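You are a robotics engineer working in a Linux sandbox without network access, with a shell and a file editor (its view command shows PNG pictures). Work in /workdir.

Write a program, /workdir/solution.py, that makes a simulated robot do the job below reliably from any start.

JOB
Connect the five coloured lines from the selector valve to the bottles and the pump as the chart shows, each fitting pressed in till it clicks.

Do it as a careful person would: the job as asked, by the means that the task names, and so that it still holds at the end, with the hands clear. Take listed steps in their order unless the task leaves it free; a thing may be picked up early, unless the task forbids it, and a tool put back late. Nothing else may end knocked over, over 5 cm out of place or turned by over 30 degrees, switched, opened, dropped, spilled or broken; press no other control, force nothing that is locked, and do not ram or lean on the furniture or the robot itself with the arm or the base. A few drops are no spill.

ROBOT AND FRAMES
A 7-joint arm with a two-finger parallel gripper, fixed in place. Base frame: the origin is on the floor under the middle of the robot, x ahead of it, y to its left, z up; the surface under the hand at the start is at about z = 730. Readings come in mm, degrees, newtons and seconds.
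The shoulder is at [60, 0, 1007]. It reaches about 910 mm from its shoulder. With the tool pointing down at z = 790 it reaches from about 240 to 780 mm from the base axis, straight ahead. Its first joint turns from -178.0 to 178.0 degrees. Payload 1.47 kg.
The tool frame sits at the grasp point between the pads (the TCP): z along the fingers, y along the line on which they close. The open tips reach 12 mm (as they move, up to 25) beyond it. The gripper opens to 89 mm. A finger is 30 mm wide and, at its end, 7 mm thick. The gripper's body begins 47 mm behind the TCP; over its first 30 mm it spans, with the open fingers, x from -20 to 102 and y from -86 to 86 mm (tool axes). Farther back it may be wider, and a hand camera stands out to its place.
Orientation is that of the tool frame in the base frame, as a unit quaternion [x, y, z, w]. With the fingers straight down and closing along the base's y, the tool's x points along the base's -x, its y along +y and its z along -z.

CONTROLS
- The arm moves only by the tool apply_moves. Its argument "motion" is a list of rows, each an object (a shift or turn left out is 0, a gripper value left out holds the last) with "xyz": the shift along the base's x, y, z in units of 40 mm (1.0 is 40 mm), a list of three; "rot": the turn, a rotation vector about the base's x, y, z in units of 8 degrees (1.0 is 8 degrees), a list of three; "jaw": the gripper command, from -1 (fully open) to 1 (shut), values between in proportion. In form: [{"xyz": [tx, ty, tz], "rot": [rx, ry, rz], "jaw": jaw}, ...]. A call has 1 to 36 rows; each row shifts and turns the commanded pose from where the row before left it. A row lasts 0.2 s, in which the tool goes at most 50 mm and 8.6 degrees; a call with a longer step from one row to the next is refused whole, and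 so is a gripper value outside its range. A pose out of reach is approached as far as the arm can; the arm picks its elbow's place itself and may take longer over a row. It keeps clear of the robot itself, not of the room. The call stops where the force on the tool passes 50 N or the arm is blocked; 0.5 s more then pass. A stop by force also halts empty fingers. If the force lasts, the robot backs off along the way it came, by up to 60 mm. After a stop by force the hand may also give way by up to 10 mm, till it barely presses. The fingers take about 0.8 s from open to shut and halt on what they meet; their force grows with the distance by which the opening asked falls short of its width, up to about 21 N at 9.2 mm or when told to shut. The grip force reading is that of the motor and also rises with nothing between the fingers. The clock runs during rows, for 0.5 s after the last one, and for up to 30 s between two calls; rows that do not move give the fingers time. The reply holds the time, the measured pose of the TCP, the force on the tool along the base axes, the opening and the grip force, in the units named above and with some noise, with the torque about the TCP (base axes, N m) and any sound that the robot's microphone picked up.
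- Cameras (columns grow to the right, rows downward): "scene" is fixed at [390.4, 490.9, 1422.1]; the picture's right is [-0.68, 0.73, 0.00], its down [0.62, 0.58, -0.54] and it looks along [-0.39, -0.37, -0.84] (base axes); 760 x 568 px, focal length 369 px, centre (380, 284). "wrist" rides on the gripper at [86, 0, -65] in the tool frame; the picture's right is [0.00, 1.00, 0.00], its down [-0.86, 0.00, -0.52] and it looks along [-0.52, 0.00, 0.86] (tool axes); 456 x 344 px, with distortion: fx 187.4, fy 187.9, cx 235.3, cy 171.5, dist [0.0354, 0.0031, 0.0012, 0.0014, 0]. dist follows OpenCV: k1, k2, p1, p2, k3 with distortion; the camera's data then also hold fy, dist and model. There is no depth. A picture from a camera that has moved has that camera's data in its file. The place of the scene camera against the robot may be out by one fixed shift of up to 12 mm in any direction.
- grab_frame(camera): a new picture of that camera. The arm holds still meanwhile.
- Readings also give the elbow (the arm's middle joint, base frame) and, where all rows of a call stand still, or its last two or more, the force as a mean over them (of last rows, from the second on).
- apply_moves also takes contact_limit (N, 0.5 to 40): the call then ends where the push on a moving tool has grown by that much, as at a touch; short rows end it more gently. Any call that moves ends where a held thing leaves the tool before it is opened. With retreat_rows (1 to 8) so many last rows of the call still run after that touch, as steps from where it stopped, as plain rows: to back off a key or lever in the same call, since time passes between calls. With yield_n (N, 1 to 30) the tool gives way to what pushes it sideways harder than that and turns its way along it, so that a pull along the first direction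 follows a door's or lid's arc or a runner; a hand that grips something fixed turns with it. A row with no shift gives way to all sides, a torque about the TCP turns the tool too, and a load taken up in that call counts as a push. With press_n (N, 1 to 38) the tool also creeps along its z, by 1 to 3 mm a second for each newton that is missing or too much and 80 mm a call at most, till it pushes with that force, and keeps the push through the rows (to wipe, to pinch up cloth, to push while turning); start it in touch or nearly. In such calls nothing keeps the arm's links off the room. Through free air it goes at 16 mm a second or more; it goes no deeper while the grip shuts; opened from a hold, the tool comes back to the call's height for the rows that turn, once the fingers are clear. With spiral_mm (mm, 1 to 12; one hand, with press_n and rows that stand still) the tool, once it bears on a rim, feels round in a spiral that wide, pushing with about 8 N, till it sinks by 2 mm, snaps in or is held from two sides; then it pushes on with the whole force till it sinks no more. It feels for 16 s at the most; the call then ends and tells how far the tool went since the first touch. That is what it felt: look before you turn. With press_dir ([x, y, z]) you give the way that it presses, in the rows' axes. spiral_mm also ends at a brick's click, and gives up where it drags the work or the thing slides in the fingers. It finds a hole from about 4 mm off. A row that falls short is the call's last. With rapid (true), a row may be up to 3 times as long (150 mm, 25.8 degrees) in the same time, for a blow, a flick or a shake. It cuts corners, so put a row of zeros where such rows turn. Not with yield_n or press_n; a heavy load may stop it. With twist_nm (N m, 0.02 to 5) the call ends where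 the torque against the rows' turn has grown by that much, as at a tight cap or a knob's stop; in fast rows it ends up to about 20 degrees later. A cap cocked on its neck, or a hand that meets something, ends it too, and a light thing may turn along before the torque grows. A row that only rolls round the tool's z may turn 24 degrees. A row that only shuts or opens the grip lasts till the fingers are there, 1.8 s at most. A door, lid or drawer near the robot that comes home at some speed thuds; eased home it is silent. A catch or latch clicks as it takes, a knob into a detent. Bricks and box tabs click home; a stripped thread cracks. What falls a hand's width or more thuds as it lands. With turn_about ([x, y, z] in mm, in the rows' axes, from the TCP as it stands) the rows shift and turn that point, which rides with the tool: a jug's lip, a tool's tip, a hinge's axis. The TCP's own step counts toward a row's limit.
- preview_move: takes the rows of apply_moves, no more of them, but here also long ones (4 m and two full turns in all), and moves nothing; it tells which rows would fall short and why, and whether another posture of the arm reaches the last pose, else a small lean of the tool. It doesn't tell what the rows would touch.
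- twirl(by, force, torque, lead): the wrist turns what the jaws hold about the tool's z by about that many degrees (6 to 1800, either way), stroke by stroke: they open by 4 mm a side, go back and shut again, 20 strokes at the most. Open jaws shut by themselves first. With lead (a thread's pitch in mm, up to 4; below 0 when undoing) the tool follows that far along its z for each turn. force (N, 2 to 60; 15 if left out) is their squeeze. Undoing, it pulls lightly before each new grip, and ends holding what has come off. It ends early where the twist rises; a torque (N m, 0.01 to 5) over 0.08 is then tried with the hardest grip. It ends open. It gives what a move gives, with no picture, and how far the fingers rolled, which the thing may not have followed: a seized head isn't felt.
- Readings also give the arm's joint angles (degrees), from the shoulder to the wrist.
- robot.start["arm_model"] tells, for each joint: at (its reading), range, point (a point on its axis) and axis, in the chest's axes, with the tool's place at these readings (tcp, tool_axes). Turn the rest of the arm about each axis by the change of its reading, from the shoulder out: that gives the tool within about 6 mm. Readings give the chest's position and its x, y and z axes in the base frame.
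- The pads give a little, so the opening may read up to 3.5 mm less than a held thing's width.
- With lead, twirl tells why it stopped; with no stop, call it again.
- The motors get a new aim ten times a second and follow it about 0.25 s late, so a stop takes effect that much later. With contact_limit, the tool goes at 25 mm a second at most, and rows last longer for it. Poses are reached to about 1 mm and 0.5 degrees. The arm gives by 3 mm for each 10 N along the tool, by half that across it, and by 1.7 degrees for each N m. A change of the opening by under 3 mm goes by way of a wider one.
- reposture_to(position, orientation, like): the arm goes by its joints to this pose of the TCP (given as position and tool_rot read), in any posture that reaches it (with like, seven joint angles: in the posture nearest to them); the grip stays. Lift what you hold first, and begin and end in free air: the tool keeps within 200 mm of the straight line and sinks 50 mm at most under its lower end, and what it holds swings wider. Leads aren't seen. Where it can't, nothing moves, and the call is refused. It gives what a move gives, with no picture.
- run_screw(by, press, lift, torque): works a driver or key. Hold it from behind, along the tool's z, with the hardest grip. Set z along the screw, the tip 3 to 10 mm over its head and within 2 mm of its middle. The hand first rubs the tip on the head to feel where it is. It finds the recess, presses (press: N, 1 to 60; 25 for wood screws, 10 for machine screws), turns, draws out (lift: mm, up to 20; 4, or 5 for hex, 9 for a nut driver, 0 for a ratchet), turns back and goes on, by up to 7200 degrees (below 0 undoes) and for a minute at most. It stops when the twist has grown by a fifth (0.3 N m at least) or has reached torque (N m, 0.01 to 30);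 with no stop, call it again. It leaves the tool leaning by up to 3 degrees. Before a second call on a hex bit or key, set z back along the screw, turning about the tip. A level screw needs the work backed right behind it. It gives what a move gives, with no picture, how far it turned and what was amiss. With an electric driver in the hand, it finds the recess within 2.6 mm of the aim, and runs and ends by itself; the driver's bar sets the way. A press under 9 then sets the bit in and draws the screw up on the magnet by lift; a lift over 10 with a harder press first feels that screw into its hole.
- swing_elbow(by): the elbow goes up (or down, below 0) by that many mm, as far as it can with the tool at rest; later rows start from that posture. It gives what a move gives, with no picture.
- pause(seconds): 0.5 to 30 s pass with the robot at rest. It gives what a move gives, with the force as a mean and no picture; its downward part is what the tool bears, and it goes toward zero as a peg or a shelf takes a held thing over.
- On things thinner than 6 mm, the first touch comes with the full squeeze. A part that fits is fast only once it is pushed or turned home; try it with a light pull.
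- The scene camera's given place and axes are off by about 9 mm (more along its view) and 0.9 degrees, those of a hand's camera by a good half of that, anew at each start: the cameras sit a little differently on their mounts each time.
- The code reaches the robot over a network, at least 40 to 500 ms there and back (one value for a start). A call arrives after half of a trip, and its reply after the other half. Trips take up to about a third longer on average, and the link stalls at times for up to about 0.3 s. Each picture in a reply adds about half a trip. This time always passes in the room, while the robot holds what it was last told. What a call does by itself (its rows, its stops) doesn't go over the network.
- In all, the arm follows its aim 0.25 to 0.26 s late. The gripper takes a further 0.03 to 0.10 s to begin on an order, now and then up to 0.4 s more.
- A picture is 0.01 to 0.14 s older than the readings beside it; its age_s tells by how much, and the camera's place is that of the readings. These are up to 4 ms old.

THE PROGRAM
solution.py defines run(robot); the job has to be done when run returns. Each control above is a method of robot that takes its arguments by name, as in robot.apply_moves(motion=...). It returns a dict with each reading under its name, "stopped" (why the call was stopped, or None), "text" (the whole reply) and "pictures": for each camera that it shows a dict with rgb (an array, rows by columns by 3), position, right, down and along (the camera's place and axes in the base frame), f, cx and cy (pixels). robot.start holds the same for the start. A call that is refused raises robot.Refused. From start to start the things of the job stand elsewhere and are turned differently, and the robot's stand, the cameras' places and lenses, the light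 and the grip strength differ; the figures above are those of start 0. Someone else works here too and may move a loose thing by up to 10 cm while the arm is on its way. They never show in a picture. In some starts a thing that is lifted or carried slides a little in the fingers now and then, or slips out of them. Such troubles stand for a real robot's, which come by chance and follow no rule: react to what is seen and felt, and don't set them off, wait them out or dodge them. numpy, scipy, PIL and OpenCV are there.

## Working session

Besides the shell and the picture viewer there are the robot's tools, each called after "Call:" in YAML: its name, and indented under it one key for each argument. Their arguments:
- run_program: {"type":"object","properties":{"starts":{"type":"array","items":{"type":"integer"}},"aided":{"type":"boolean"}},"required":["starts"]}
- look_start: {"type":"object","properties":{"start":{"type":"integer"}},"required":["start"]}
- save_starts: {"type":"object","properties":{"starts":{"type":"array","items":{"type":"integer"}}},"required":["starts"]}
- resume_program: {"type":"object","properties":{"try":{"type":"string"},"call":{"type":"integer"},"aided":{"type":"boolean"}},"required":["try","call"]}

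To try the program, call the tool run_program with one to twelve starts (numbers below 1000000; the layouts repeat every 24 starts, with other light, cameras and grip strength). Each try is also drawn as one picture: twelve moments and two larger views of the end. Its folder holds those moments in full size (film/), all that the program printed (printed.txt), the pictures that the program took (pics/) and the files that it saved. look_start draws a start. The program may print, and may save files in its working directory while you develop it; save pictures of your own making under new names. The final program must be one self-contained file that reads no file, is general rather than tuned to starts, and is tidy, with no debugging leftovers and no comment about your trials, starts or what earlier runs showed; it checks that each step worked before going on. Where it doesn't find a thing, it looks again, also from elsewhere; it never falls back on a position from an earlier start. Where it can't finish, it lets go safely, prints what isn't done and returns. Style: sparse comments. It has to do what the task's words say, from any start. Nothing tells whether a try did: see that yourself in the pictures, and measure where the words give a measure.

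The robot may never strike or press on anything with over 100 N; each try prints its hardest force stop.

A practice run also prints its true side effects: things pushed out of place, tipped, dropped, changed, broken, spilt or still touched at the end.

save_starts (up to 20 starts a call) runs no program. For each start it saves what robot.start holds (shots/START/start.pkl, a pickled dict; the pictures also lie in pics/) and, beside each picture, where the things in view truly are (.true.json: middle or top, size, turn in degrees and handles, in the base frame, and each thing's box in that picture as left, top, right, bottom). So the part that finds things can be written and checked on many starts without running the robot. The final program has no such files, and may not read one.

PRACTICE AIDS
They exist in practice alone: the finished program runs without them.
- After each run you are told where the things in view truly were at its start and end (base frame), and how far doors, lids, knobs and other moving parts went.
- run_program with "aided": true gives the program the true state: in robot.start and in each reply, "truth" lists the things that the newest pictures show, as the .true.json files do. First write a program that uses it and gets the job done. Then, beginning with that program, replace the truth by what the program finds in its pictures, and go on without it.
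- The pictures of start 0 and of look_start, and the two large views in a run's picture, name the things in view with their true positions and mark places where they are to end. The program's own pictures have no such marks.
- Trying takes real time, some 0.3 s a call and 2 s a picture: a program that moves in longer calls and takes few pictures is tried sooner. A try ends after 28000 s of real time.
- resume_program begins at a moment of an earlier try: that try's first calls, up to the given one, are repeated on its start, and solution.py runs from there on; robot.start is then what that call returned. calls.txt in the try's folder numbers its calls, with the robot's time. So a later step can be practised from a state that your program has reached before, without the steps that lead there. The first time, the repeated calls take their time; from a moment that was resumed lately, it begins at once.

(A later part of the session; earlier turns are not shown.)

Call:
run_program:
  starts: [0,6,3]
  aided: true

```text
start 0: the program ran to its end; ended at 116 s after 84 calls; force stops 0; side effects: none; picture: runs/011_start0/film.png
truly, at the start (base frame, mm): red line middle [60.0, 425.0, 732.0]; red fitting middle [-88.0, 559.0, 736.0], turned 48.0 degrees; red fitting middle [208.0, 290.0, 736.0], turned 48.0 degrees; white line middle [133.0, 443.0, 732.0]; white fitting middle [-15.0, 577.0, 736.0], turned 48.0 degrees; white fitting middle [282.0, 309.0, 736.0], turned 48.0 degrees; yellow line middle [102.0, 498.0, 732.0]; yellow fitting middle [-40.0, 639.0, 736.0], turned 45.0 degrees; yellow fitting middle [243.0, 356.0, 736.0], turned 45.0 degrees; blue line middle [136.0, 515.0, 732.0]; blue fitting middle [-5.0, 657.0, 736.0],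 turned 45.0 degrees; blue fitting middle [278.0, 374.0, 736.0], turned 45.0 degrees; green line middle [151.0, 562.0, 732.0]; green fitting middle [7.0, 701.0, 736.0], turned 46.0 degrees; green fitting middle [294.0, 422.0, 736.0], turned 46.0 degrees
truly, at the end (base frame, mm): red line middle [60.0, 425.0, 732.0]; red fitting middle [-88.0, 559.0, 736.0], turned 48.0 degrees; red fitting middle [208.0, 290.0, 736.0], turned 48.0 degrees; white line middle [133.0, 443.0, 732.0]; white fitting middle [282.0, 309.0, 736.0], turned 48.0 degrees; yellow line middle [102.0, 498.0, 732.0]; yellow fitting middle [-40.0, 639.0, 736.0], turned 45.0 degrees; yellow fitting middle [243.0, 356.0, 736.0], turned 45.0 degrees; blue line middle [136.0, 515.0, 732.0]; blue fitting middle [-5.0, 657.0, 736.0], turned 45.0 degrees; blue fitting middle [278.0, 374.0, 736.0], turned 45.0 degrees; green line middle [151.0, 562.0, 732.0]; green fitting middle [7.0, 701.0, 736.0], turned 46.0 degrees; green fitting middle [294.0, 422.0, 736.0], turned 46.0 degrees; line chart middle [472.0, 772.0, 863.0], turned -34.0 degrees; stopcock middle [98.0, 944.0, 753.0], turned -45.0 degrees
[7 9s v1] valve? [244.67 603.62 790.  ] (array([241.67, 601.62, 790.  ]), 45)
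[13 17s v2] digits [0.7  0.84]
[19 26s v3] calib 10 0.012 [-0.79  3.29  0.85 -0.36 -0.4  -0.08] [238.03 597.46 787.52]
[25 35s v4] calib 15 0.011 [-2.48  4.39 -0.83 -0.24 -0.34  0.01] [236.48 597.3  790.49]
[30 42s v5] calib 20 0.056 [-2.56  3.6   0.26 -0.44 -0.26 -0.07] [236.73 597.32 790.53]
[37 52s v6] calib 25 0.055 [-2.56  4.12  0.14 -0.3  -0.26 -0.28] [236.74 597.28 790.4 ]
[49 69s v8] port? bottle [351.74 338.28 840.  ] [352.87 338.82 840.  ]
[55 76s v9] port? bottle [371.74 452.28 840.  ] [372.69 453.07 840.  ]
[60 82s v10] port? pump [285.74 488.28 830.  ] [286.25 488.55 830.  ]
[67 92s v11] port? bottle [154.74 684.28 840.  ] [154.65 685.12 840.  ]
[72 98s v12] port? bottle [ 94.74 744.28 840.  ] [ 94.66 745.33 840.  ]
[72 98s v12] calib 56 0.057 [-2.5   4.78 -0.99 -0.15 -0.26 -0.46] [236.75 597.26 790.44]
[72 98s v12] [array([352.73, 338.71, 840.77]), array([372.64, 453.04, 840.48]), array([286.21, 488.52, 830.31]), array([154.6 , 685.  , 840.59]), array([ 94.57, 745.25, 840.31])]
[84 116s v14] real time 47 cpu 5

start 6: the program ran to its end; ended at 98 s after 89 calls; force stops 0; side effects: none; picture: runs/011_start6/film.png
truly, at the start (base frame, mm): red line middle [-6.0, 476.0, 732.0]; red fitting middle [-154.0, 610.0, 736.0], turned 48.0 degrees; red fitting middle [143.0, 342.0, 736.0], turned 48.0 degrees; white line middle [79.0, 451.0, 732.0]; white fitting middle [-62.0, 592.0, 736.0], turned 45.0 degrees; white fitting middle [221.0, 311.0, 736.0], turned 45.0 degrees; yellow line middle [77.0, 513.0, 732.0]; yellow fitting middle [-59.0, 659.0, 736.0], turned 43.0 degrees; yellow fitting middle [214.0, 367.0, 736.0], turned 43.0 degrees; blue line middle [101.0, 551.0, 732.0]; blue fitting middle [-40.0, 692.0, 736.0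], turned 45.0 degrees; blue fitting middle [243.0, 409.0, 736.0], turned 45.0 degrees; green line middle [138.0, 590.0, 732.0]; green fitting middle [-3.0, 731.0, 736.0], turned 45.0 degrees; green fitting middle [279.0, 448.0, 736.0], turned 45.0 degrees
truly, at the end (base frame, mm): red line middle [-6.0, 476.0, 732.0]; red fitting middle [143.0, 342.0, 736.0], turned 48.0 degrees; white line middle [79.0, 451.0, 732.0]; white fitting middle [221.0, 311.0, 736.0], turned 45.0 degrees; yellow line middle [77.0, 513.0, 732.0]; yellow fitting middle [-59.0, 659.0, 736.0], turned 43.0 degrees; yellow fitting middle [214.0, 367.0, 736.0], turned 43.0 degrees; blue line middle [101.0, 551.0, 732.0]; blue fitting middle [243.0, 409.0, 736.0], turned 45.0 degrees; green line middle [138.0, 590.0, 732.0]; green fitting middle [-3.0, 731.0, 736.0], turned 45.0 degrees; green fitting middle [279.0, 448.0, 736.0], turned 45.0 degrees; line chart middle [495.0, 734.0, 863.0], turned -48.0 degrees; stopcock middle [63.0, 980.0, 753.0], turned -45.0 degrees
[0 0s v0] REFUSED reposture_to it found no way there; nothing moved
[1 3s v0] REFUSED reposture_to it found no way there; nothing moved
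[5 9s v1] valve? [-88.95 789.67 790.  ] None
[10 15s v2] valve? [199.44 641.64 790.  ] (array([198.44, 638.64, 790.  ]), 45)
[16 21s v3] digits [0.69 0.83]
[22 28s v4] calib 10 0.028 [ 0.76  2.64  0.72 -0.32  0.32  0.09] [201.19 632.65 790.67]
[28 34s v5] calib 15 0.029 [ 0.63  2.91  2.83 -0.17  0.44  0.34] [201.5  632.92 789.93]
[33 40s v6] calib 20 0.022 [ 0.94  2.78  2.97 -0.2   0.37  0.38] [201.5  632.93 789.95]
[40 48s v7] calib 25 0.057 [ 1.48  1.78  3.52 -0.51  0.23  0.26] [201.54 632.87 790.54]
[52 61s v9] port? bottle [316.54 373.87 840.  ] [317.56 373.97 840.  ]
[58 67s v10] port? bottle [335.54 488.87 840.  ] [337.32 488.54 840.  ]
[63 71s v11] port? pump [250.54 522.87 830.  ] [251.   523.97 830.  ]
[70 80s v12] port? bottle [119.54 718.87 840.  ] [119.72 720.5  840.  ]
[75 84s v13] port? bottle [ 59.54 778.87 840.  ] [ 59.62 780.72 840.  ]
[75 84s v13] calib 49 0.06 [ 1.82  3.19  2.17 -0.16  0.15  0.25] [201.58 632.84 790.52]
[75 84s v13] [array([317.6 , 373.89, 839.8 ]), array([337.37, 488.41, 840.35]), array([251.01, 523.76, 830.41]), array([119.67, 719.87, 842.09]), array([ 59.7 , 780.22, 841.61])]
[87 98s v15] real time 44 cpu 5

start 3: the program ran to its end; ended at 109 s after 85 calls; force stops 0; side effects: none; picture: runs/011_start3/film.png
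truly, at the start (base frame, mm): red line middle [138.0, 409.0, 732.0]; red fitting middle [8.0, 560.0, 736.0], turned 41.0 degrees; red fitting middle [269.0, 258.0, 736.0], turned 41.0 degrees; white line middle [262.0, 456.0, 733.0]; white fitting middle [153.0, 624.0, 736.0], turned 37.0 degrees; white fitting middle [364.0, 284.0, 736.0], turned 32.0 degrees; yellow line middle [161.0, 459.0, 732.0]; yellow fitting middle [32.0, 612.0, 736.0], turned 40.0 degrees; yellow fitting middle [290.0, 307.0, 736.0], turned 40.0 degrees; blue line middle [206.0, 516.0, 732.0]; blue fitting middle [66.0, 657.0, 736.0], turned 44.0 degrees; blue fitting middle [346.0, 377.0, 736.0], turned 36.0 degrees; green line middle [237.0, 559.0, 732.0]; green fitting middle [104.0, 709.0, 736.0], turned 42.0 degrees; green fitting middle [369.0, 410.0, 736.0], turned 42.0 degrees
truly, at the end (base frame, mm): red line middle [138.0, 409.0, 732.0]; red fitting middle [8.0, 560.0, 736.0], turned 41.0 degrees; red fitting middle [269.0, 258.0, 736.0], turned 41.0 degrees; white line middle [262.0, 456.0, 733.0]; white fitting middle [153.0, 624.0, 736.0], turned 37.0 degrees; white fitting middle [364.0, 284.0, 736.0], turned 32.0 degrees; yellow line middle [161.0, 459.0, 732.0]; yellow fitting middle [32.0, 612.0, 736.0], turned 40.0 degrees; yellow fitting middle [290.0, 307.0, 736.0], turned 40.0 degrees; blue line middle [206.0, 516.0, 732.0]; blue fitting middle [66.0, 657.0, 736.0], turned 44.0 degrees; blue fitting middle [346.0, 377.0, 736.0], turned 36.0 degrees; green line middle [237.0, 559.0, 732.0]; green fitting middle [104.0, 709.0, 736.0], turned 42.0 degrees; green fitting middle [369.0, 410.0, 736.0], turned 42.0 degrees; line chart middle [493.0, 687.0, 863.0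], turned -61.0 degrees
[8 10s v1] valve? [309.89 603.02 790.  ] (array([306.89, 598.02, 790.  ]), 45)
[14 17s v2] digits [0.68 0.83]
[20 24s v3] calib 10 0.014 [-0.47  0.02  0.61  0.05  0.3   0.06] [307.59 597.45 790.86]
[26 32s v4] calib 15 0.027 [-0.39  0.01  1.69  0.09  0.34  0.25] [307.79 597.56 790.39]
[31 38s v5] calib 20 0.024 [-0.14  0.07  1.73  0.1   0.28  0.24] [307.82 597.52 790.37]
[38 48s v6] calib 25 0.017 [-0.54  0.04  2.77  0.08  0.38  0.09] [307.82 597.52 790.5 ]
[50 63s v8] port? bottle [425.82 335.52 840.  ] [423.95 339.03 840.  ]
[56 71s v9] port? bottle [445.82 451.52 840.  ] [443.73 453.74 840.  ]
[61 76s v10] port? pump [358.82 487.52 830.  ] [357.41 489.17 830.  ]
[68 84s v11] port? bottle [225.82 686.52 840.  ] [225.55 685.8  840.  ]
[73 91s v12] port? bottle [165.82 746.52 840.  ] [165.55 745.69 840.  ]
[73 91s v12] calib 50 0.046 [0.68 0.72 5.52 0.25 0.09 0.03] [307.84 597.49 790.46]
[73 91s v12] [array([423.79, 338.38, 840.04]), array([443.63, 453.09, 840.39]), array([357.43, 488.55, 829.87]), array([225.73, 685.08, 840.64]), array([165.75, 744.94, 840.85])]
[85 108s v14] real time 46 cpu 5
```

```bash
cd /workdir && ls && cat build.sh && wc -l src/* dev/* && cat src/10_geom.py src/20_arm.py
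```

```text
build.sh
dev
pics
runs
shots
solution.py
src
start0
v
#!/bin/bash
cd /workdir; cat src/*.py dev/hooks.py > solution.py
  108 src/10_geom.py
  162 src/20_arm.py
  100 src/30_view.py
  101 src/40_ports.py
   30 src/50_read.py
   85 src/70_bench.py
    7 src/90_run.py
   70 dev/ba0.py
   45 dev/base.py
   12 dev/hand.py
   43 dev/hooks.py
   26 dev/kin.py
   18 dev/mont.py
   22 dev/off.py
    8 dev/t.py
   14 dev/tri.py
  851 total
"""Plugs the coloured lines into the selector valve, the bottles and the pump as the chart shows.

Lengths are in mm and angles in degrees, in the robot's base frame.
"""
import itertools
from dataclasses import dataclass

import cv2
import numpy as np
from scipy.optimize import least_squares, linear_sum_assignment
from scipy.spatial.transform import Rotation

TABLE = 730.0
UP = np.array([0.0, 0.0, 1.0])

# Ports: height over the table; the valve's ports lie on a circle.
PORT_HEIGHT = {"valve": 60.0, "pump": 100.0, "bottle": 110.0}
PORT_CIRCLE = 38.0

# Fittings: lengths of nose, body and cone, and radii.
NOSE, BODY, CONE = 10.0, 22.0, 8.0
NOSE_R, BODY_R, TUBE_R = 2.5, 6.5, 2.0

# Fingers, nearly shut: reach beyond the TCP and half width.
FINGER_TIP, FINGER_HALF = 25.0, 14.5
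WIDE, AJAR = 89.0, 23.0


class Trouble(Exception):
    """A step did not work."""


def unit(v):
    return np.asarray(v, float) / np.linalg.norm(v)


def heading(angle):
    return np.array([np.cos(np.radians(angle)), np.sin(np.radians(angle)), 0.0])


def bearing(v):
    return float(np.degrees(np.arctan2(v[1], v[0])))


def wrap(angle):
    return (angle + 180.0) % 360.0 - 180.0


def at_height(p, z):
    return np.array([p[0], p[1], z], float)


def apart(p, q):
    return float(np.hypot(p[0] - q[0], p[1] - q[1]))


def turn(vector):
    return Rotation.from_rotvec(vector, degrees=True).as_matrix()


def tool_axes(yaw, pitch, roll=0.0):
    """Fingers down and camera toward yaw; pitch swings the fingers up that way, roll sideways."""
    ahead = heading(yaw)
    side = np.cross(ahead, UP)
    return turn(ahead * roll) @ turn(side * pitch) @ np.column_stack([ahead, side, -UP])


@dataclass
class Block:
    """An upright obstacle: a rectangle grown by a radius."""
    centre: np.ndarray
    top: float
    radius: float = 0.0
    half: tuple = (0.0, 0.0)
    yaw: float = 0.0

    def beside(self, points):
        axes = np.column_stack([heading(self.yaw), heading(self.yaw + 90)])
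        out = np.abs((points - self.centre) @ axes) - self.half
        return np.linalg.norm(np.maximum(out, 0), axis=-1) + np.minimum(out.max(-1), 0) - self.radius

    def distance(self, points):
        side, above = self.beside(points), points[..., 2] - self.top
        return np.hypot(np.maximum(side, 0), np.maximum(above, 0)) + np.minimum(np.maximum(side, above), 0)


def finger_balls(gap):
    return np.array([(x, s * (gap / 2 + 4), z, r) for s in (-1, 1) for x in (-10, 0, 10)
                     for z, r in ((20, 4.5), (10, 5.5), (0, 6))])


def hand_balls(gap):
    """Spheres (x, y, z, radius) in the tool frame that cover the hand behind its fingertips."""
    balls = [(89, 0, -82, 21), (58, 0, -104, 8), (0, 0, -175, 42), (0, 0, -215, 40), (0, 0, -255, 40)]
    for s in (-1, 1):
        balls += [(x, s * (gap / 2 + y), z, 8) for x in (-7, 7) for y, z in ((5, -12), (10, -28))]
        balls += [(0, s * (gap / 2 + 24), -33, 9), (0, s * (gap / 2 + 39), -45, 10)]
        balls += [(-46, 8 * s, z, 12) for z in (-91, -109)]
        for x, y, z in ((10, 38, -58), (15, 37, -85), (19, 35, -112), (22, 32, -140)):
            balls += [(s * x, k * y, z, 13) for k in (-1, -0.5, 0, 0.5, 1)]
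    return np.array(balls, float)


def clearance(blocks, balls, position, axes):
    centres = position + balls[:, :3] @ axes.T
    return min((float((b.distance(centres) - balls[:, 3]).min()) for b in blocks), default=np.inf)


class Kinematics:
    """The arm's joints, for choosing postures that keep off the joint limits and the bench."""

    def __init__(self, start):
        model, chest = start["arm_model"], np.array(start["chest position"])
        self.home = np.array(model["at"])
        self.low, self.high = np.array(model["range"]).T
        self.points = np.array(model["point"]) + chest
        self.axes = np.array([unit(a) for a in model["axis"]])
        self.tcp = np.array(model["tcp"]) + chest
        self.tool = Rotation.from_quat(start["tool_rot"]).as_matrix()
        self.shoulder = self.points[0]
        self.seeds = np.random.default_rng(0).uniform(
            [-40, -20, -60, 70, -170, -90, -170], [50, 60, 60, 160, 170, 130, 170], (400, 7))

    def forward(self, joints):
        rot, shift = np.tile(np.eye(3), (len(joints), 1, 1)), np.zeros((len(joints), 3))
        points, axes = [], []
        for j in range(7):
            points.append(rot @ self.points[j] + shift)
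            axes.append(rot @ self.axes[j])
            rot = rot @ turn(np.outer(joints[:, j] - self.home[j], self.axes[j]))
            shift = points[-1] - rot @ self.points[j]
        return rot @ self.tcp + shift, rot @ self.tool, np.stack(points, 1), np.stack(axes, 1)

    def postures(self, position, axes, blocks):
        """Usable postures for a pose of the tool, and a cost for each."""
        joints = self.seeds.copy()
        joints[:, 0] += bearing(position - self.shoulder)
        for _ in range(30):
            tcp, tool, points, hinges = self.forward(joints)
            twist = Rotation.from_matrix(axes @ tool.transpose(0, 2, 1)).as_rotvec()
            error = np.hstack([(position - tcp) / 300, twist])
            jac = np.concatenate([np.cross(hinges, tcp[:, None] - points) / 300, hinges], 2)
            step = jac @ np.linalg.solve(jac.transpose(0, 2, 1) @ jac + 1e-3 * np.eye(6), error[..., None])
            step = np.degrees(step[..., 0])
            step /= np.maximum(1, np.abs(step).max(1, keepdims=True) / 25)
            joints = np.clip(joints + step, self.low + 4, self.high - 4)
        elbow, wrist = points[:, 3], points[:, 5]
        forearm = wrist[:, None] + np.linspace(0, 1, 7)[:, None] * (elbow - wrist)[:, None]
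        room = np.min([forearm[..., 2] - TABLE] + [b.distance(forearm) for b in blocks], axis=(0, 2)) - 55
        margin = np.minimum(joints - self.low, self.high - joints)
        ahead, raised = (elbow - self.shoulder)[:, 0], (elbow - self.shoulder)[:, 2]
        cost = ((np.maximum(0, 22 - margin) ** 2).sum(1) * 4 + np.maximum(0, 50 - room) ** 2
                + np.maximum(0, -20 - ahead) ** 2 + joints[:, 2] ** 2 * 0.1)
        # The stand's mast rises behind the shoulder, so the elbow stays ahead of it.
        good = (np.linalg.norm(error, axis=1) < 2e-3) & (room > 15) & (raised > 70) & (ahead > -70)
        return joints[good], cost[good]

    def plan(self, joints, poses, blocks):
        """The smoothest chain of postures through the poses, and its cost."""
        layer, total, history = np.array([joints]), np.zeros(1), []
        for position, axes in poses:
            options, cost = self.postures(position, axes, blocks)
            if not len(options):
                return None, np.inf
            step = options[:, None] - layer[None]
            through = total + (step ** 2).sum(2) + np.where(np.abs(step).max(2) > 55, np.inf, 0)
            history.append((options, through.argmin(1)))
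            layer, total = options, through.min(1) + cost
        index, chain = total.argmin(), []
        for options, parent in reversed(history):
            chain.append(options[index])
            index = parent[index]
        return chain[::-1], float(total.min())


class Arm:
    """Moves the robot and keeps its latest readings. A stance is (yaw, pitch, roll) of the tool."""

    def __init__(self, robot):
        self.robot = robot
        self.kinematics = Kinematics(robot.start)
        self.blocks = []
        self.sounds = ""
        self.note(robot.start)
        self.stance = np.array([self.natural(bearing(self.axes[:, 0]), self.position), 0.0, 0.0])

    def note(self, reply):
        self.position = np.array(reply["position"], float)
        self.axes = Rotation.from_quat(reply["tool_rot"]).as_matrix()
        self.force = np.array(reply.get("mean force", reply["wrist_force"]), float)
        self.joints = np.array(reply["joint angles"], float)
        self.opening = reply["opening"]
        self.sounds += str(reply.get("heard", ""))
        return reply["stopped"]

    def outward(self, position):
        return bearing(position - self.kinematics.shoulder)

    def natural(self, yaw, position):
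        """The same yaw, within half a turn of the arm's own direction."""
        return self.outward(position) + wrap(yaw - self.outward(position))

    def shift(self, *steps, rest=3, **options):
        rows = [{"xyz": [float(c) / 40 for c in step]} for step in list(steps) + [np.zeros(3)] * rest]
        return self.note(self.robot.apply_moves(motion=rows, **options))

    def glide(self, position, stance=None, pace=20.0, **options):
        """A short straight move."""
        stance = self.stance if stance is None else np.array(stance, float)
        way = position - self.position
        twist = Rotation.from_matrix(tool_axes(*stance) @ self.axes.T).as_rotvec(degrees=True)
        count = int(min(33, max(np.linalg.norm(way) / pace, np.linalg.norm(twist) / 6) + 1))
        row = {"xyz": (way / count / 40).tolist(), "rot": (twist / count / 8).tolist()}
        self.stance = stance
        return self.note(self.robot.apply_moves(motion=[row] * count + [{"xyz": [0, 0, 0]}] * 3, **options))

    def settle_at(self, position, stance=None):
        for _ in range(3):
            self.glide(position, stance, pace=10)
            if np.linalg.norm(position - self.position) < 0.5:
                break

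    def jaws(self, gap):
        self.note(self.robot.apply_moves(motion=[{"jaw": 1 - 2 * gap / WIDE}]))

    def route(self, stops):
        """Plans from here through stops, each (position, stance); returns (cost, legs)."""
        position, stance, poses = self.position, self.stance, []
        for goal, goal_stance in stops:
            way, swing = goal - position, np.array(goal_stance, float) - stance
            count = int(max(np.linalg.norm(way) / 90, np.linalg.norm(swing) / 22)) + 1
            poses += [(position + way * k / count, stance + swing * k / count) for k in range(1, count + 1)]
            position, stance = poses[-1]
        chain, cost = self.kinematics.plan(self.joints, [(p, tool_axes(*s)) for p, s in poses], self.blocks)
        return cost, [(p, s, q) for (p, s), q in zip(poses, chain)] if np.isfinite(cost) else []

    def follow(self, legs, holding=False):
        if not legs:
            raise Trouble("the arm has no way there")
        for position, stance, joints in legs:
            quaternion = Rotation.from_matrix(tool_axes(*stance)).as_quat()
            try:
                stopped = self.note(self.robot.reposture_to(
                    position=position.tolist(), orientation=quaternion.tolist(), like=joints.tolist()))
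                self.stance = stance
            except self.robot.Refused:
                stopped = self.glide(position, stance)
            if holding and self.opening < BODY_R:
                raise Trouble("the fitting slipped out of the fingers")
            if stopped or np.linalg.norm(self.force) > 9 or np.linalg.norm(position - self.position) > 15:
                raise Trouble("the hand was held up on its way")

    def travel(self, position, stance):
        """Takes the empty hand there, over everything on the bench."""
        stance = np.array([self.natural(stance[0], position), stance[1], stance[2]])
        level = TABLE + 190
        stops = [(at_height(position, max(level, position[2])), stance)]
        if self.position[2] < level - 5:
            stops.insert(0, (at_height(self.position, level), self.stance))
        if position[2] < level:
            stops.append((position, stance))
        cost, legs = self.route(stops)
        if not legs:
            upright = [(at_height(self.position, max(level + 30, self.position[2])), self.stance * (1, 0, 0)),
                       (at_height(position, max(level + 30, position[2])), stance * (1, 0, 0))]
            first = int(self.position[2] < level - 5)
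            cost, legs = self.route(stops[:first] + upright + stops[first:])
        self.follow(legs)
```

```bash
cd /workdir && cat src/30_view.py src/40_ports.py src/50_read.py
```

```text
class Camera:
    """The hand camera. Its mount is a shift from the TCP and a turn, both in its own stated axes."""

    def __init__(self, arm):
        self.arm = arm
        picture = arm.robot.start["pictures"]["wrist"]
        stated = np.column_stack([picture[k] for k in ("right", "down", "along")])
        self.nominal = np.concatenate([(picture["position"] - arm.position) @ stated, np.zeros(3)])
        self.mount = self.nominal.copy()
        self.place = (picture["position"] - arm.position) @ arm.axes
        self.sight = picture["along"] @ arm.axes
        self.first = View(self, picture)

    def look(self):
        self.arm.note(self.arm.robot.pause(seconds=0.5))
        return View(self, self.arm.robot.grab_frame(camera="wrist")["pictures"]["wrist"])

    def look_at(self, point, distance, yaw, pitch):
        position = point - tool_axes(yaw, pitch) @ (self.place + self.sight * distance)
        self.arm.travel(position, (yaw, pitch, 0.0))
        return self.look()


class View:
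    """A white-balanced picture of the hand camera, with the pose that it was taken from."""

    def __init__(self, camera, picture):
        self.camera = camera
        self.tcp, self.tool, self.opening = camera.arm.position, camera.arm.axes, camera.arm.opening
        self.stated = np.column_stack([picture[k] for k in ("right", "down", "along")])
        self.focal = np.array([picture["f"], picture.get("fy", picture["f"])])
        self.middle = np.array([picture["cx"], picture["cy"]])
        self.dist = np.array(picture.get("dist", np.zeros(5)), float)
        rgb = np.asarray(picture["rgb"], np.float32)
        lit = rgb[(rgb.min(2) > 45) & (rgb.max(2) < 245)]
        cast = lit / lit.mean(1, keepdims=True)
        grey = np.abs(cast - 1).max(1) < 0.12
        self.rgb = rgb / np.median(cast[grey], axis=0) if grey.sum() > 500 else rgb

    def pose(self, mount=None):
        mount = self.camera.mount if mount is None else mount
        return self.tcp + self.stated @ mount[:3], self.stated @ turn(mount[3:])

    def project(self, points, mount=None):
        origin, axes = self.pose(mount)
        local = (points - origin) @ axes
        x, y = np.moveaxis(local[..., :2] / np.maximum(local[..., 2:], 1.0), -1, 0).clip(-4, 4)
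        k1, k2, p1, p2, k3 = self.dist
        r2 = x * x + y * y
        gain = 1 + r2 * (k1 + r2 * (k2 + r2 * k3))
        bent = [x * gain + 2 * p1 * x * y + p2 * (r2 + 2 * x * x),
                y * gain + 2 * p2 * x * y + p1 * (r2 + 2 * y * y)]
        return np.stack(bent, -1) * self.focal + self.middle

    def unblocked(self):
        """Mask of the pixels that the hand itself does not cover."""
        mask = np.ones(self.rgb.shape[:2], np.uint8)
        inner = self.opening / 2 - 1
        boxes = [((-25, 25), (-52, 52), (-60, -44))]
        for s in (-1, 1):
            boxes += [((-16, 16), (s * inner, s * (inner + 14)), (-25, FINGER_TIP + 1)),
                      ((-16, 16), (s * inner * 0.6, s * (inner + 24)), (-48, -12)),
                      ((-8, 8), (s * inner, s * (inner + 50)), (-55, -25))]
        for box in boxes:
            corners = self.project(self.tcp + np.array(list(itertools.product(*box))) @ self.tool.T)
            cv2.fillConvexPoly(mask, cv2.convexHull(corners.round().astype(np.int32)), 0)
        return mask


class Plan:
    """A view redrawn as seen from above, on the level plane through centre; yaw points up in it."""

    def __init__(self, view, centre, reach, step, yaw=0.0):
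        ticks = np.arange(-round(reach / step), round(reach / step) + 1) * step
        self.step, self.yaw = step, yaw
        self.points = centre - ticks[:, None, None] * heading(yaw) + ticks[None, :, None] * heading(yaw - 90)
        self.radius = np.hypot(*np.meshgrid(ticks, ticks))
        pixels = view.project(self.points).astype(np.float32)
        self.rgb = cv2.remap(view.rgb, pixels, None, cv2.INTER_LINEAR, borderMode=cv2.BORDER_REPLICATE)
        self.seen = cv2.remap(view.unblocked(), pixels, None, cv2.INTER_NEAREST) > 0

    def ring(self, inner, outer):
        ticks = np.arange(-int(outer / self.step), int(outer / self.step) + 1) * self.step
        radius = np.hypot(*np.meshgrid(ticks, ticks))
        return ((radius >= inner) & (radius <= outer)).astype(np.uint8)

    def ring_mean(self, image, inner, outer):
        kernel = self.ring(inner, outer)
        return cv2.filter2D(image.astype(np.float32), -1, kernel / kernel.sum())

    def peaks(self, score, least, spacing):
        """Indices of the local maxima of a score, best first."""
        score, found = np.where(self.seen, score, -np.inf), []
        while score.max() > least:
            index = np.unravel_index(score.argmax(), score.shape)
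            found.append(index)
            score[np.linalg.norm(self.points - self.points[index], axis=2) < spacing] = -np.inf
        return found


@dataclass(eq=False)
class Port:
    kind: str
    point: np.ndarray
    yaw: float = 0.0
    name: str = ""
    plugged: bool = False


def face_mask(rgb, kind):
    """Pixels in the colour of the face around a port: blue on bottles, beige elsewhere."""
    r, g, b = np.moveaxis(rgb, -1, 0)
    if kind == "bottle":
        return (b > 1.45 * r) & (b > 1.35 * g) & (b > 50)
    return (b < 0.91 * r) & (b > 0.55 * r) & (g > 0.85 * r) & (g < 1.06 * r) & (r > 90)


def find_valve(view):
    origin, axes = view.pose()
    level = TABLE + PORT_HEIGHT["valve"]
    plan = Plan(view, origin + axes[:, 2] * (level - origin[2]) / axes[2, 2], 600, 3.0)
    beige = face_mask(plan.rgb, "valve") & plan.seen
    score = plan.ring_mean(beige, 0, 48) - plan.ring_mean(beige | ~plan.seen, 62, 76)
    return [plan.points[index] for index in plan.peaks(score, 0.55, 100)]


def bare_spots(plan, kind):
    """How much of the face's colour each pixel lacks, and how much it looks like a port's middle."""
    tint = plan.rgb[..., 2] - (plan.rgb[..., 0] + plan.rgb[..., 1]) / 2
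    face = face_mask(plan.rgb, kind) & plan.seen
    if face.sum() < 20:
        return np.zeros_like(tint), np.zeros_like(tint)
    lack = np.clip(1 - tint / np.median(tint[face]), 0, 1)
    return lack, plan.ring_mean(lack, 0, 2.5) - cv2.dilate(plan.ring_mean(lack, 0, 1), plan.ring(6.8, 7.8))


def find_valve_ports(view, centre, least):
    """The middle of the valve and the bearing of one of its five evenly spaced ports."""
    plan = Plan(view, centre, 70, 1.0)
    score = np.maximum(bare_spots(plan, "valve")[1], 0) * plan.seen
    best = (least, None)
    for first in range(72):
        angles = np.radians(first + 72 * np.arange(5))
        offsets = np.round(PORT_CIRCLE * np.column_stack([np.cos(angles), np.sin(angles)])).astype(int)
        total = np.mean([np.roll(score, offset, (0, 1)) for offset in offsets], 0) * (plan.radius < 28)
        if total.max() > best[0]:
            best = (total.max(), (plan.points[np.unravel_index(total.argmax(), total.shape)], first))
    return best[1]


def find_single_ports(view, valve):
    """Bottle caps and the pump's port block around the valve."""
    ports = []
    origin = view.pose()[0]
    for kind in ("bottle", "pump"):
        plan = Plan(view, at_height(valve, TABLE + PORT_HEIGHT[kind]), 380, 1.0)
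        face = face_mask(plan.rgb, kind) & plan.seen
        if kind == "bottle":
            shape = plan.ring_mean(face, 0, 24) - plan.ring_mean(face, 36, 44)
        else:
            shape = plan.ring_mean(face, 5, 11) - 2 * plan.ring_mean(face, 26, 34)
            ghost = origin + (valve - origin) * (plan.points[0, 0, 2] - origin[2]) / (valve[2] - origin[2])
            shape[np.linalg.norm(plan.points - ghost, axis=2) < 58] = 0
        score = np.where(shape > 0.5, bare_spots(plan, kind)[1], -1)
        ports += [Port(kind, plan.points[index]) for index in plan.peaks(score, 0.1, 45)]
    return ports


def locate_port(view, kind, near, slack):
    """The middle of a port's mouth on its own level, or None if it does not show plainly."""
    plan = Plan(view, near, slack + 12, 0.4)
    lack, score = bare_spots(plan, kind)
    found = plan.peaks(np.where(plan.radius <= slack, score, 0), 0.3, 100)
    if not found:
        return None
    point = plan.points[found[0]]
    for _ in range(3):
        distance = np.linalg.norm(plan.points - point, axis=2)
        weight = np.clip(lack - 0.25, 0, 0.4) * (distance < 6)
        point = np.tensordot(weight, plan.points, 2) / weight.sum()
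    return point if plan.seen[distance < 8].all() else None


def adjust(camera, ports, sightings):
    """Fits the camera's mount and the ports' places to sightings (view, port, pixel)."""
    guess = np.array([port.point for port in ports])

    def misfit(x):
        points = x[6:].reshape(-1, 3)
        errors = [(view.project(points[ports.index(port)], x[:6]) - pixel) / 0.25
                  for view, port, pixel in sightings]
        prior = (x[:6] - camera.nominal) / (6, 6, 6, 1, 1, 1)
        return np.concatenate(errors + [prior, (points - guess).ravel() / 15])

    fit = least_squares(misfit, np.concatenate([camera.mount, guess.ravel()]), loss="soft_l1", x_scale="jac")
    camera.mount = fit.x[:6]
    for port, point in zip(ports, fit.x[6:].reshape(-1, 3)):
        port.point = point
    return 0.25 * float(np.median(np.abs(fit.fun[:2 * len(sightings)])))


def lettering(text, width, height):
    """Ink of a text, stretched to a size in pixels, with a margin."""
    page = np.zeros((160, 110 * len(text)), np.uint8)
    cv2.putText(page, text, (15, 125), cv2.FONT_HERSHEY_SIMPLEX, 4, 255, 12)
    x, y, w, h = cv2.boundingRect(page)
    ink = cv2.resize(page[y:y + h, x:x + w], (width, height), interpolation=cv2.INTER_AREA)
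    return cv2.GaussianBlur(np.pad(ink.astype(np.float32), 3), (0, 0), 1.2)


def likeness(ink, pattern):
    return float(cv2.matchTemplate(ink, pattern, cv2.TM_CCOEFF_NORMED).max())


def read_valve(view, centre, first):
    """The valve's ports, named by the digits beside them."""
    digits = [lettering(d, 12 if d == "1" else 16, 23) for d in "12345"]
    angles = first + 72.0 * np.arange(5)
    readings = []
    for upright in first + 36.0 * np.arange(10):
        inks = [-Plan(view, centre + 20 * heading(a), 10, 0.5, upright).rgb[..., 0] for a in angles]
        table = np.array([[likeness(ink, digit) for digit in digits] for ink in inks])
        rows, order = linear_sum_assignment(table, maximize=True)
        readings.append((table[rows, order].mean(), wrap(upright), list(order)))
    dbg('digits', np.sort([r[0] for r in readings])[-2:])
    quality, upright, order = max(readings)
    if quality < 0.6:
        return []
    return [Port("valve", centre + PORT_CIRCLE * heading(a), upright, str(k + 1)) for a, k in zip(angles, order)]
```

```bash
cd /workdir && cat src/70_bench.py src/90_run.py dev/hooks.py dev/off.py dev/mont.py; ls runs shots | head -80
```

```text
class Bench:
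    """What stands on the bench, found by looking."""

    def __init__(self, arm, camera):
        self.arm, self.camera = arm, camera
        self.sightings = []
        self.ports = self.seek_valve()
        self.valve_ports = list(self.ports)
        self.yaw = self.ports[0].yaw
        self.calibrate()
        self.labels = {}
        self.seek_single_ports()

    @property
    def valve(self):
        return np.mean([port.point for port in self.valve_ports], 0)

    def seek_valve(self):
        arm, level = self.arm, TABLE + PORT_HEIGHT["valve"]
        start = arm.outward(arm.position)
        for swing in (0, -30, 30, -60, 60, -15, 15, -90, 90):
            yaw = start + swing
            spot = at_height(arm.kinematics.shoulder + 540 * heading(yaw), level)
            view = self.camera.look_at(spot, 400, yaw, 31)
            for guess in find_valve(view):
                dbg('valve?', guess, find_valve_ports(view, guess, 0.1))
                if apart(guess, arm.kinematics.shoulder) > 820 or not find_valve_ports(view, guess, 0.1):
                    continue
                close = self.camera.look_at(guess, 215, arm.outward(guess), 31)
                circle = find_valve_ports(close, guess, 0.3)
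                ports = read_valve(close, *circle) if circle else []
                if ports:
                    self.sight(close, ports)
                    return ports
        raise Trouble("the selector valve was not found")

    def sight(self, view, ports, offset=0.0):
        seen = []
        for port in ports:
            point = locate_port(view, port.kind, port.point + offset, 7)
            if point is not None:
                self.sightings.append((view, port, view.project(point)))
                seen.append(port)
        return seen

    def calibrate(self):
        """Views the valve from several sides, which pins down both it and the camera's mount."""
        good = 0
        for swing, pitch, distance in ((80, 5, 235), (0, 0, 235), (-60, 5, 235), (-10, 65, 240),
                                       (50, 50, 240), (-40, 40, 230), (30, 15, 220)):
            view = self.camera.look_at(self.valve, distance, self.yaw + swing, pitch)
            circle = find_valve_ports(view, self.valve, 0.2)
            if circle and len(self.sight(view, self.ports, circle[0] - self.valve)) >= 3:
                good += 1
                scatter = adjust(self.camera, self.ports, self.sightings)
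                dbg('calib', len(self.sightings), round(scatter, 3), self.camera.mount - self.camera.nominal, self.valve)
                if good >= 4 and scatter < 0.5:
                    return
        raise Trouble("the valve's ports could not be measured")

    def seek_single_ports(self):
        ahead, left = heading(self.yaw), heading(self.yaw + 90)
        for back, aside in ((110, 0), (110, -170), (110, 170), (220, -100), (220, 100)):
            view = self.camera.look_at(self.valve - back * ahead + aside * left, 370, self.yaw, 31)
            self.sight(view, self.ports)
            for port in sorted(find_single_ports(view, self.valve), key=lambda p: p.point @ left):
                known = min(apart(port.point, p.point) for p in self.ports) < 30
                if known or apart(port.point, self.arm.kinematics.shoulder) > 880:
                    continue
                yaw = self.arm.outward(port.point)
                close = self.camera.look_at(port.point - 25 * heading(yaw), 175, yaw, 36)
                point = locate_port(close, port.kind, port.point, 12)
                dbg('port?', port.kind, port.point, point)
                if point is not None:
                    self.sight(view, [port])
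                    port.point = point
                    self.ports.append(port)
                    self.sight(close, self.ports)
            if len(self.ports) >= 10:
                break
        scatter = adjust(self.camera, self.ports, self.sightings)
        dbg('calib', len(self.sightings), round(scatter, 3), self.camera.mount - self.camera.nominal, self.valve)
        dbg([p.point for p in self.ports[5:]])


def run(robot):
    arm = Arm(robot)
    camera = Camera(arm)
    b = Bench(arm, camera)
    camera.look_at(at_height(b.valve - 230 * heading(b.yaw), TABLE), 330, b.yaw, 31)
    arm.travel(at_height(b.valve - 60 * heading(b.yaw), TABLE + 200), (b.yaw, 70, 0))
    camera.look()


# ---- development hooks ----
import pickle as _pickle, time as _time, traceback as _tb, sys as _sys
np.set_printoptions(precision=2, suppress=True, linewidth=160)
_LOG = dict(views=[], notes=[], calls=0, clock=0)
def dbg(*a): print(f"[{_LOG['calls']} {_LOG['clock']:.0f}s v{len(_LOG['views'])-1}]", *a)
class _Spy:
    def __init__(s, r): s._r = r; s.start = r.start; s.Refused = r.Refused; s.truth = r.start.get('truth')
    def __getattr__(s, n):
        f = getattr(s._r, n)
        def g(**k):
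            try: r = f(**k)
            except s._r.Refused as e:
                dbg('REFUSED', n, e); raise
            _LOG['calls'] += 1; _LOG['clock'] = r.get('clock', _LOG['clock'])
            if n == 'grab_frame': s.truth = r.get('truth')
            if r.get('heard'): dbg('heard', r['heard'])
            if r.get('stopped') and 'as much as was asked' not in r['stopped']: dbg('stopped', n, r['stopped'])
            if n == 'reposture_to' and np.abs(np.array(r['joint angles']) - k['like']).max() > 12: dbg('posture', np.array(k['like']).round(), r['joint angles'])
            if 'position' in r: _LOG['notes'].append((_LOG['calls'], n, r['clock'], r['position'], r.get('mean force', r['wrist_force']), r['opening'], r['joint angles'], r['moment']))
            return r
        return g
_vinit = View.__init__
def _vi(self, camera, picture):
    _vinit(self, camera, picture)
    fr = _sys._getframe(1); names = []
    while fr and len(names) < 4: names.append(fr.f_code.co_name); fr = fr.f_back
    tag = [n for n in names if n not in ('look', 'look_at', '__init__')]
    self.truth = getattr(camera.arm.robot, 'truth', None)
    _LOG['views'].append(dict(picture, p=self.tcp, R=self.tool, opening=self.opening, truth=self.truth, tag=(tag or [''])[0], call=_LOG['calls'], info=dict(_LOG.get('info', {}))))
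    _LOG['camera'] = camera
View.__init__ = _vi
_run = run
def run(robot):
    t = _time.time()
    try: _run(_Spy(robot))
    except Exception: _tb.print_exc(file=_sys.stdout)
    finally:
        cam = _LOG.pop('camera', None)
        for v in _LOG['views']: v['mount'] = cam.mount; v['nominal'] = cam.nominal
        _pickle.dump(_LOG['views'], open('frames.pkl', 'wb')); _pickle.dump({k: v for k, v in _LOG.items() if k != 'views'}, open('log.pkl', 'wb'))
        dbg('real time', round(_time.time() - t), 'cpu', round(_time.process_time()))
import pickle,glob,types,sys,os,numpy as np,cv2
sys.path.insert(0,'/workdir/dev')
from mont import mont
np.set_printoptions(precision=2,suppress=True,linewidth=170)
S=types.ModuleType('S');sys.modules['S']=S
S.dbg=lambda *a:None
src=''.join(open(f).read() for f in sorted(glob.glob('/workdir/src/*.py')))
open('/tmp/S.py','w').write(src)
exec(compile(src,'/tmp/S.py','exec'),S.__dict__)
NS=types.SimpleNamespace
def mkview(f,cam=None):
    st=np.column_stack([f[k] for k in ('right','down','along')])
    nom=np.concatenate([(f['position']-f['p'])@st,np.zeros(3)])
    cam=cam or NS(mount=f.get('mount',nom),nominal=f.get('nominal',nom))
    cam.arm=NS(position=f['p'],axes=f['R'],opening=f['opening'])
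    v=S.View(cam,f);v.f=f;return v
def load(run): return [mkview(f) for f in pickle.load(open(run+'/frames.pkl','rb')) if f.get('cam','wrist')=='wrist']
def shot(s):
    d=pickle.load(open(f'/workdir/shots/{s}/start.pkl','rb'))
    return mkview(dict(d['pictures']['wrist'],p=np.array(d['position']),R=S.Rotation.from_quat(d['tool_rot']).as_matrix(),opening=d['opening']))
def bgr(x): return np.clip(x,0,255).astype(np.uint8)[:,:,::-1].copy()
def uv(p): return np.array([(p[0]+p[1])/2**.5,(p[1]-p[0])/2**.5,p[2]])
import sys,pickle,cv2,numpy as np
def mont(ims,cols,out):
    h=max(i.shape[0] for i in ims);w=max(i.shape[1] for i in ims)
    rows=-(-len(ims)//cols);M=np.zeros((rows*h,cols*w,3),np.uint8)
    for k,i in enumerate(ims): M[k//cols*h:k//cols*h+i.shape[0],k%cols*w:k%cols*w+i.shape[1]]=i
    cv2.imwrite(out,M)
if __name__=='__main__':
    F=pickle.load(open(sys.argv[1]+'/frames.pkl','rb'));sc=float(sys.argv[2]);cols=int(sys.argv[3])
    idx=eval(sys.argv[4]) if len(sys.argv)>4 else range(len(F))
    crop=eval(sys.argv[5]) if len(sys.argv)>5 else None
    ims=[]
    for k in idx:
        im=F[k]['rgb'][:,:,::-1]
        s=sc*456/im.shape[1]
        if crop: im=im[crop[1]:crop[3],crop[0]:crop[2]]
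        im=cv2.resize(im,None,fx=s,fy=s,interpolation=cv2.INTER_CUBIC)
        cv2.putText(im,f"{k} {F[k].get('tag','')}",(5,18),0,.6,(0,0,255),2);ims.append(im)
    mont(ims,cols,'v/m.png')
runs:
003_start0
004_start21
005_start0
006_start0
007_start0
008_start0
009_start0
010_start0
011_start0
011_start3
011_start6

shots:
0
1
10
11
12
13
14
15
16
17
18
19
2
20
21
22
23
3
4
5
6
7
8
9
```

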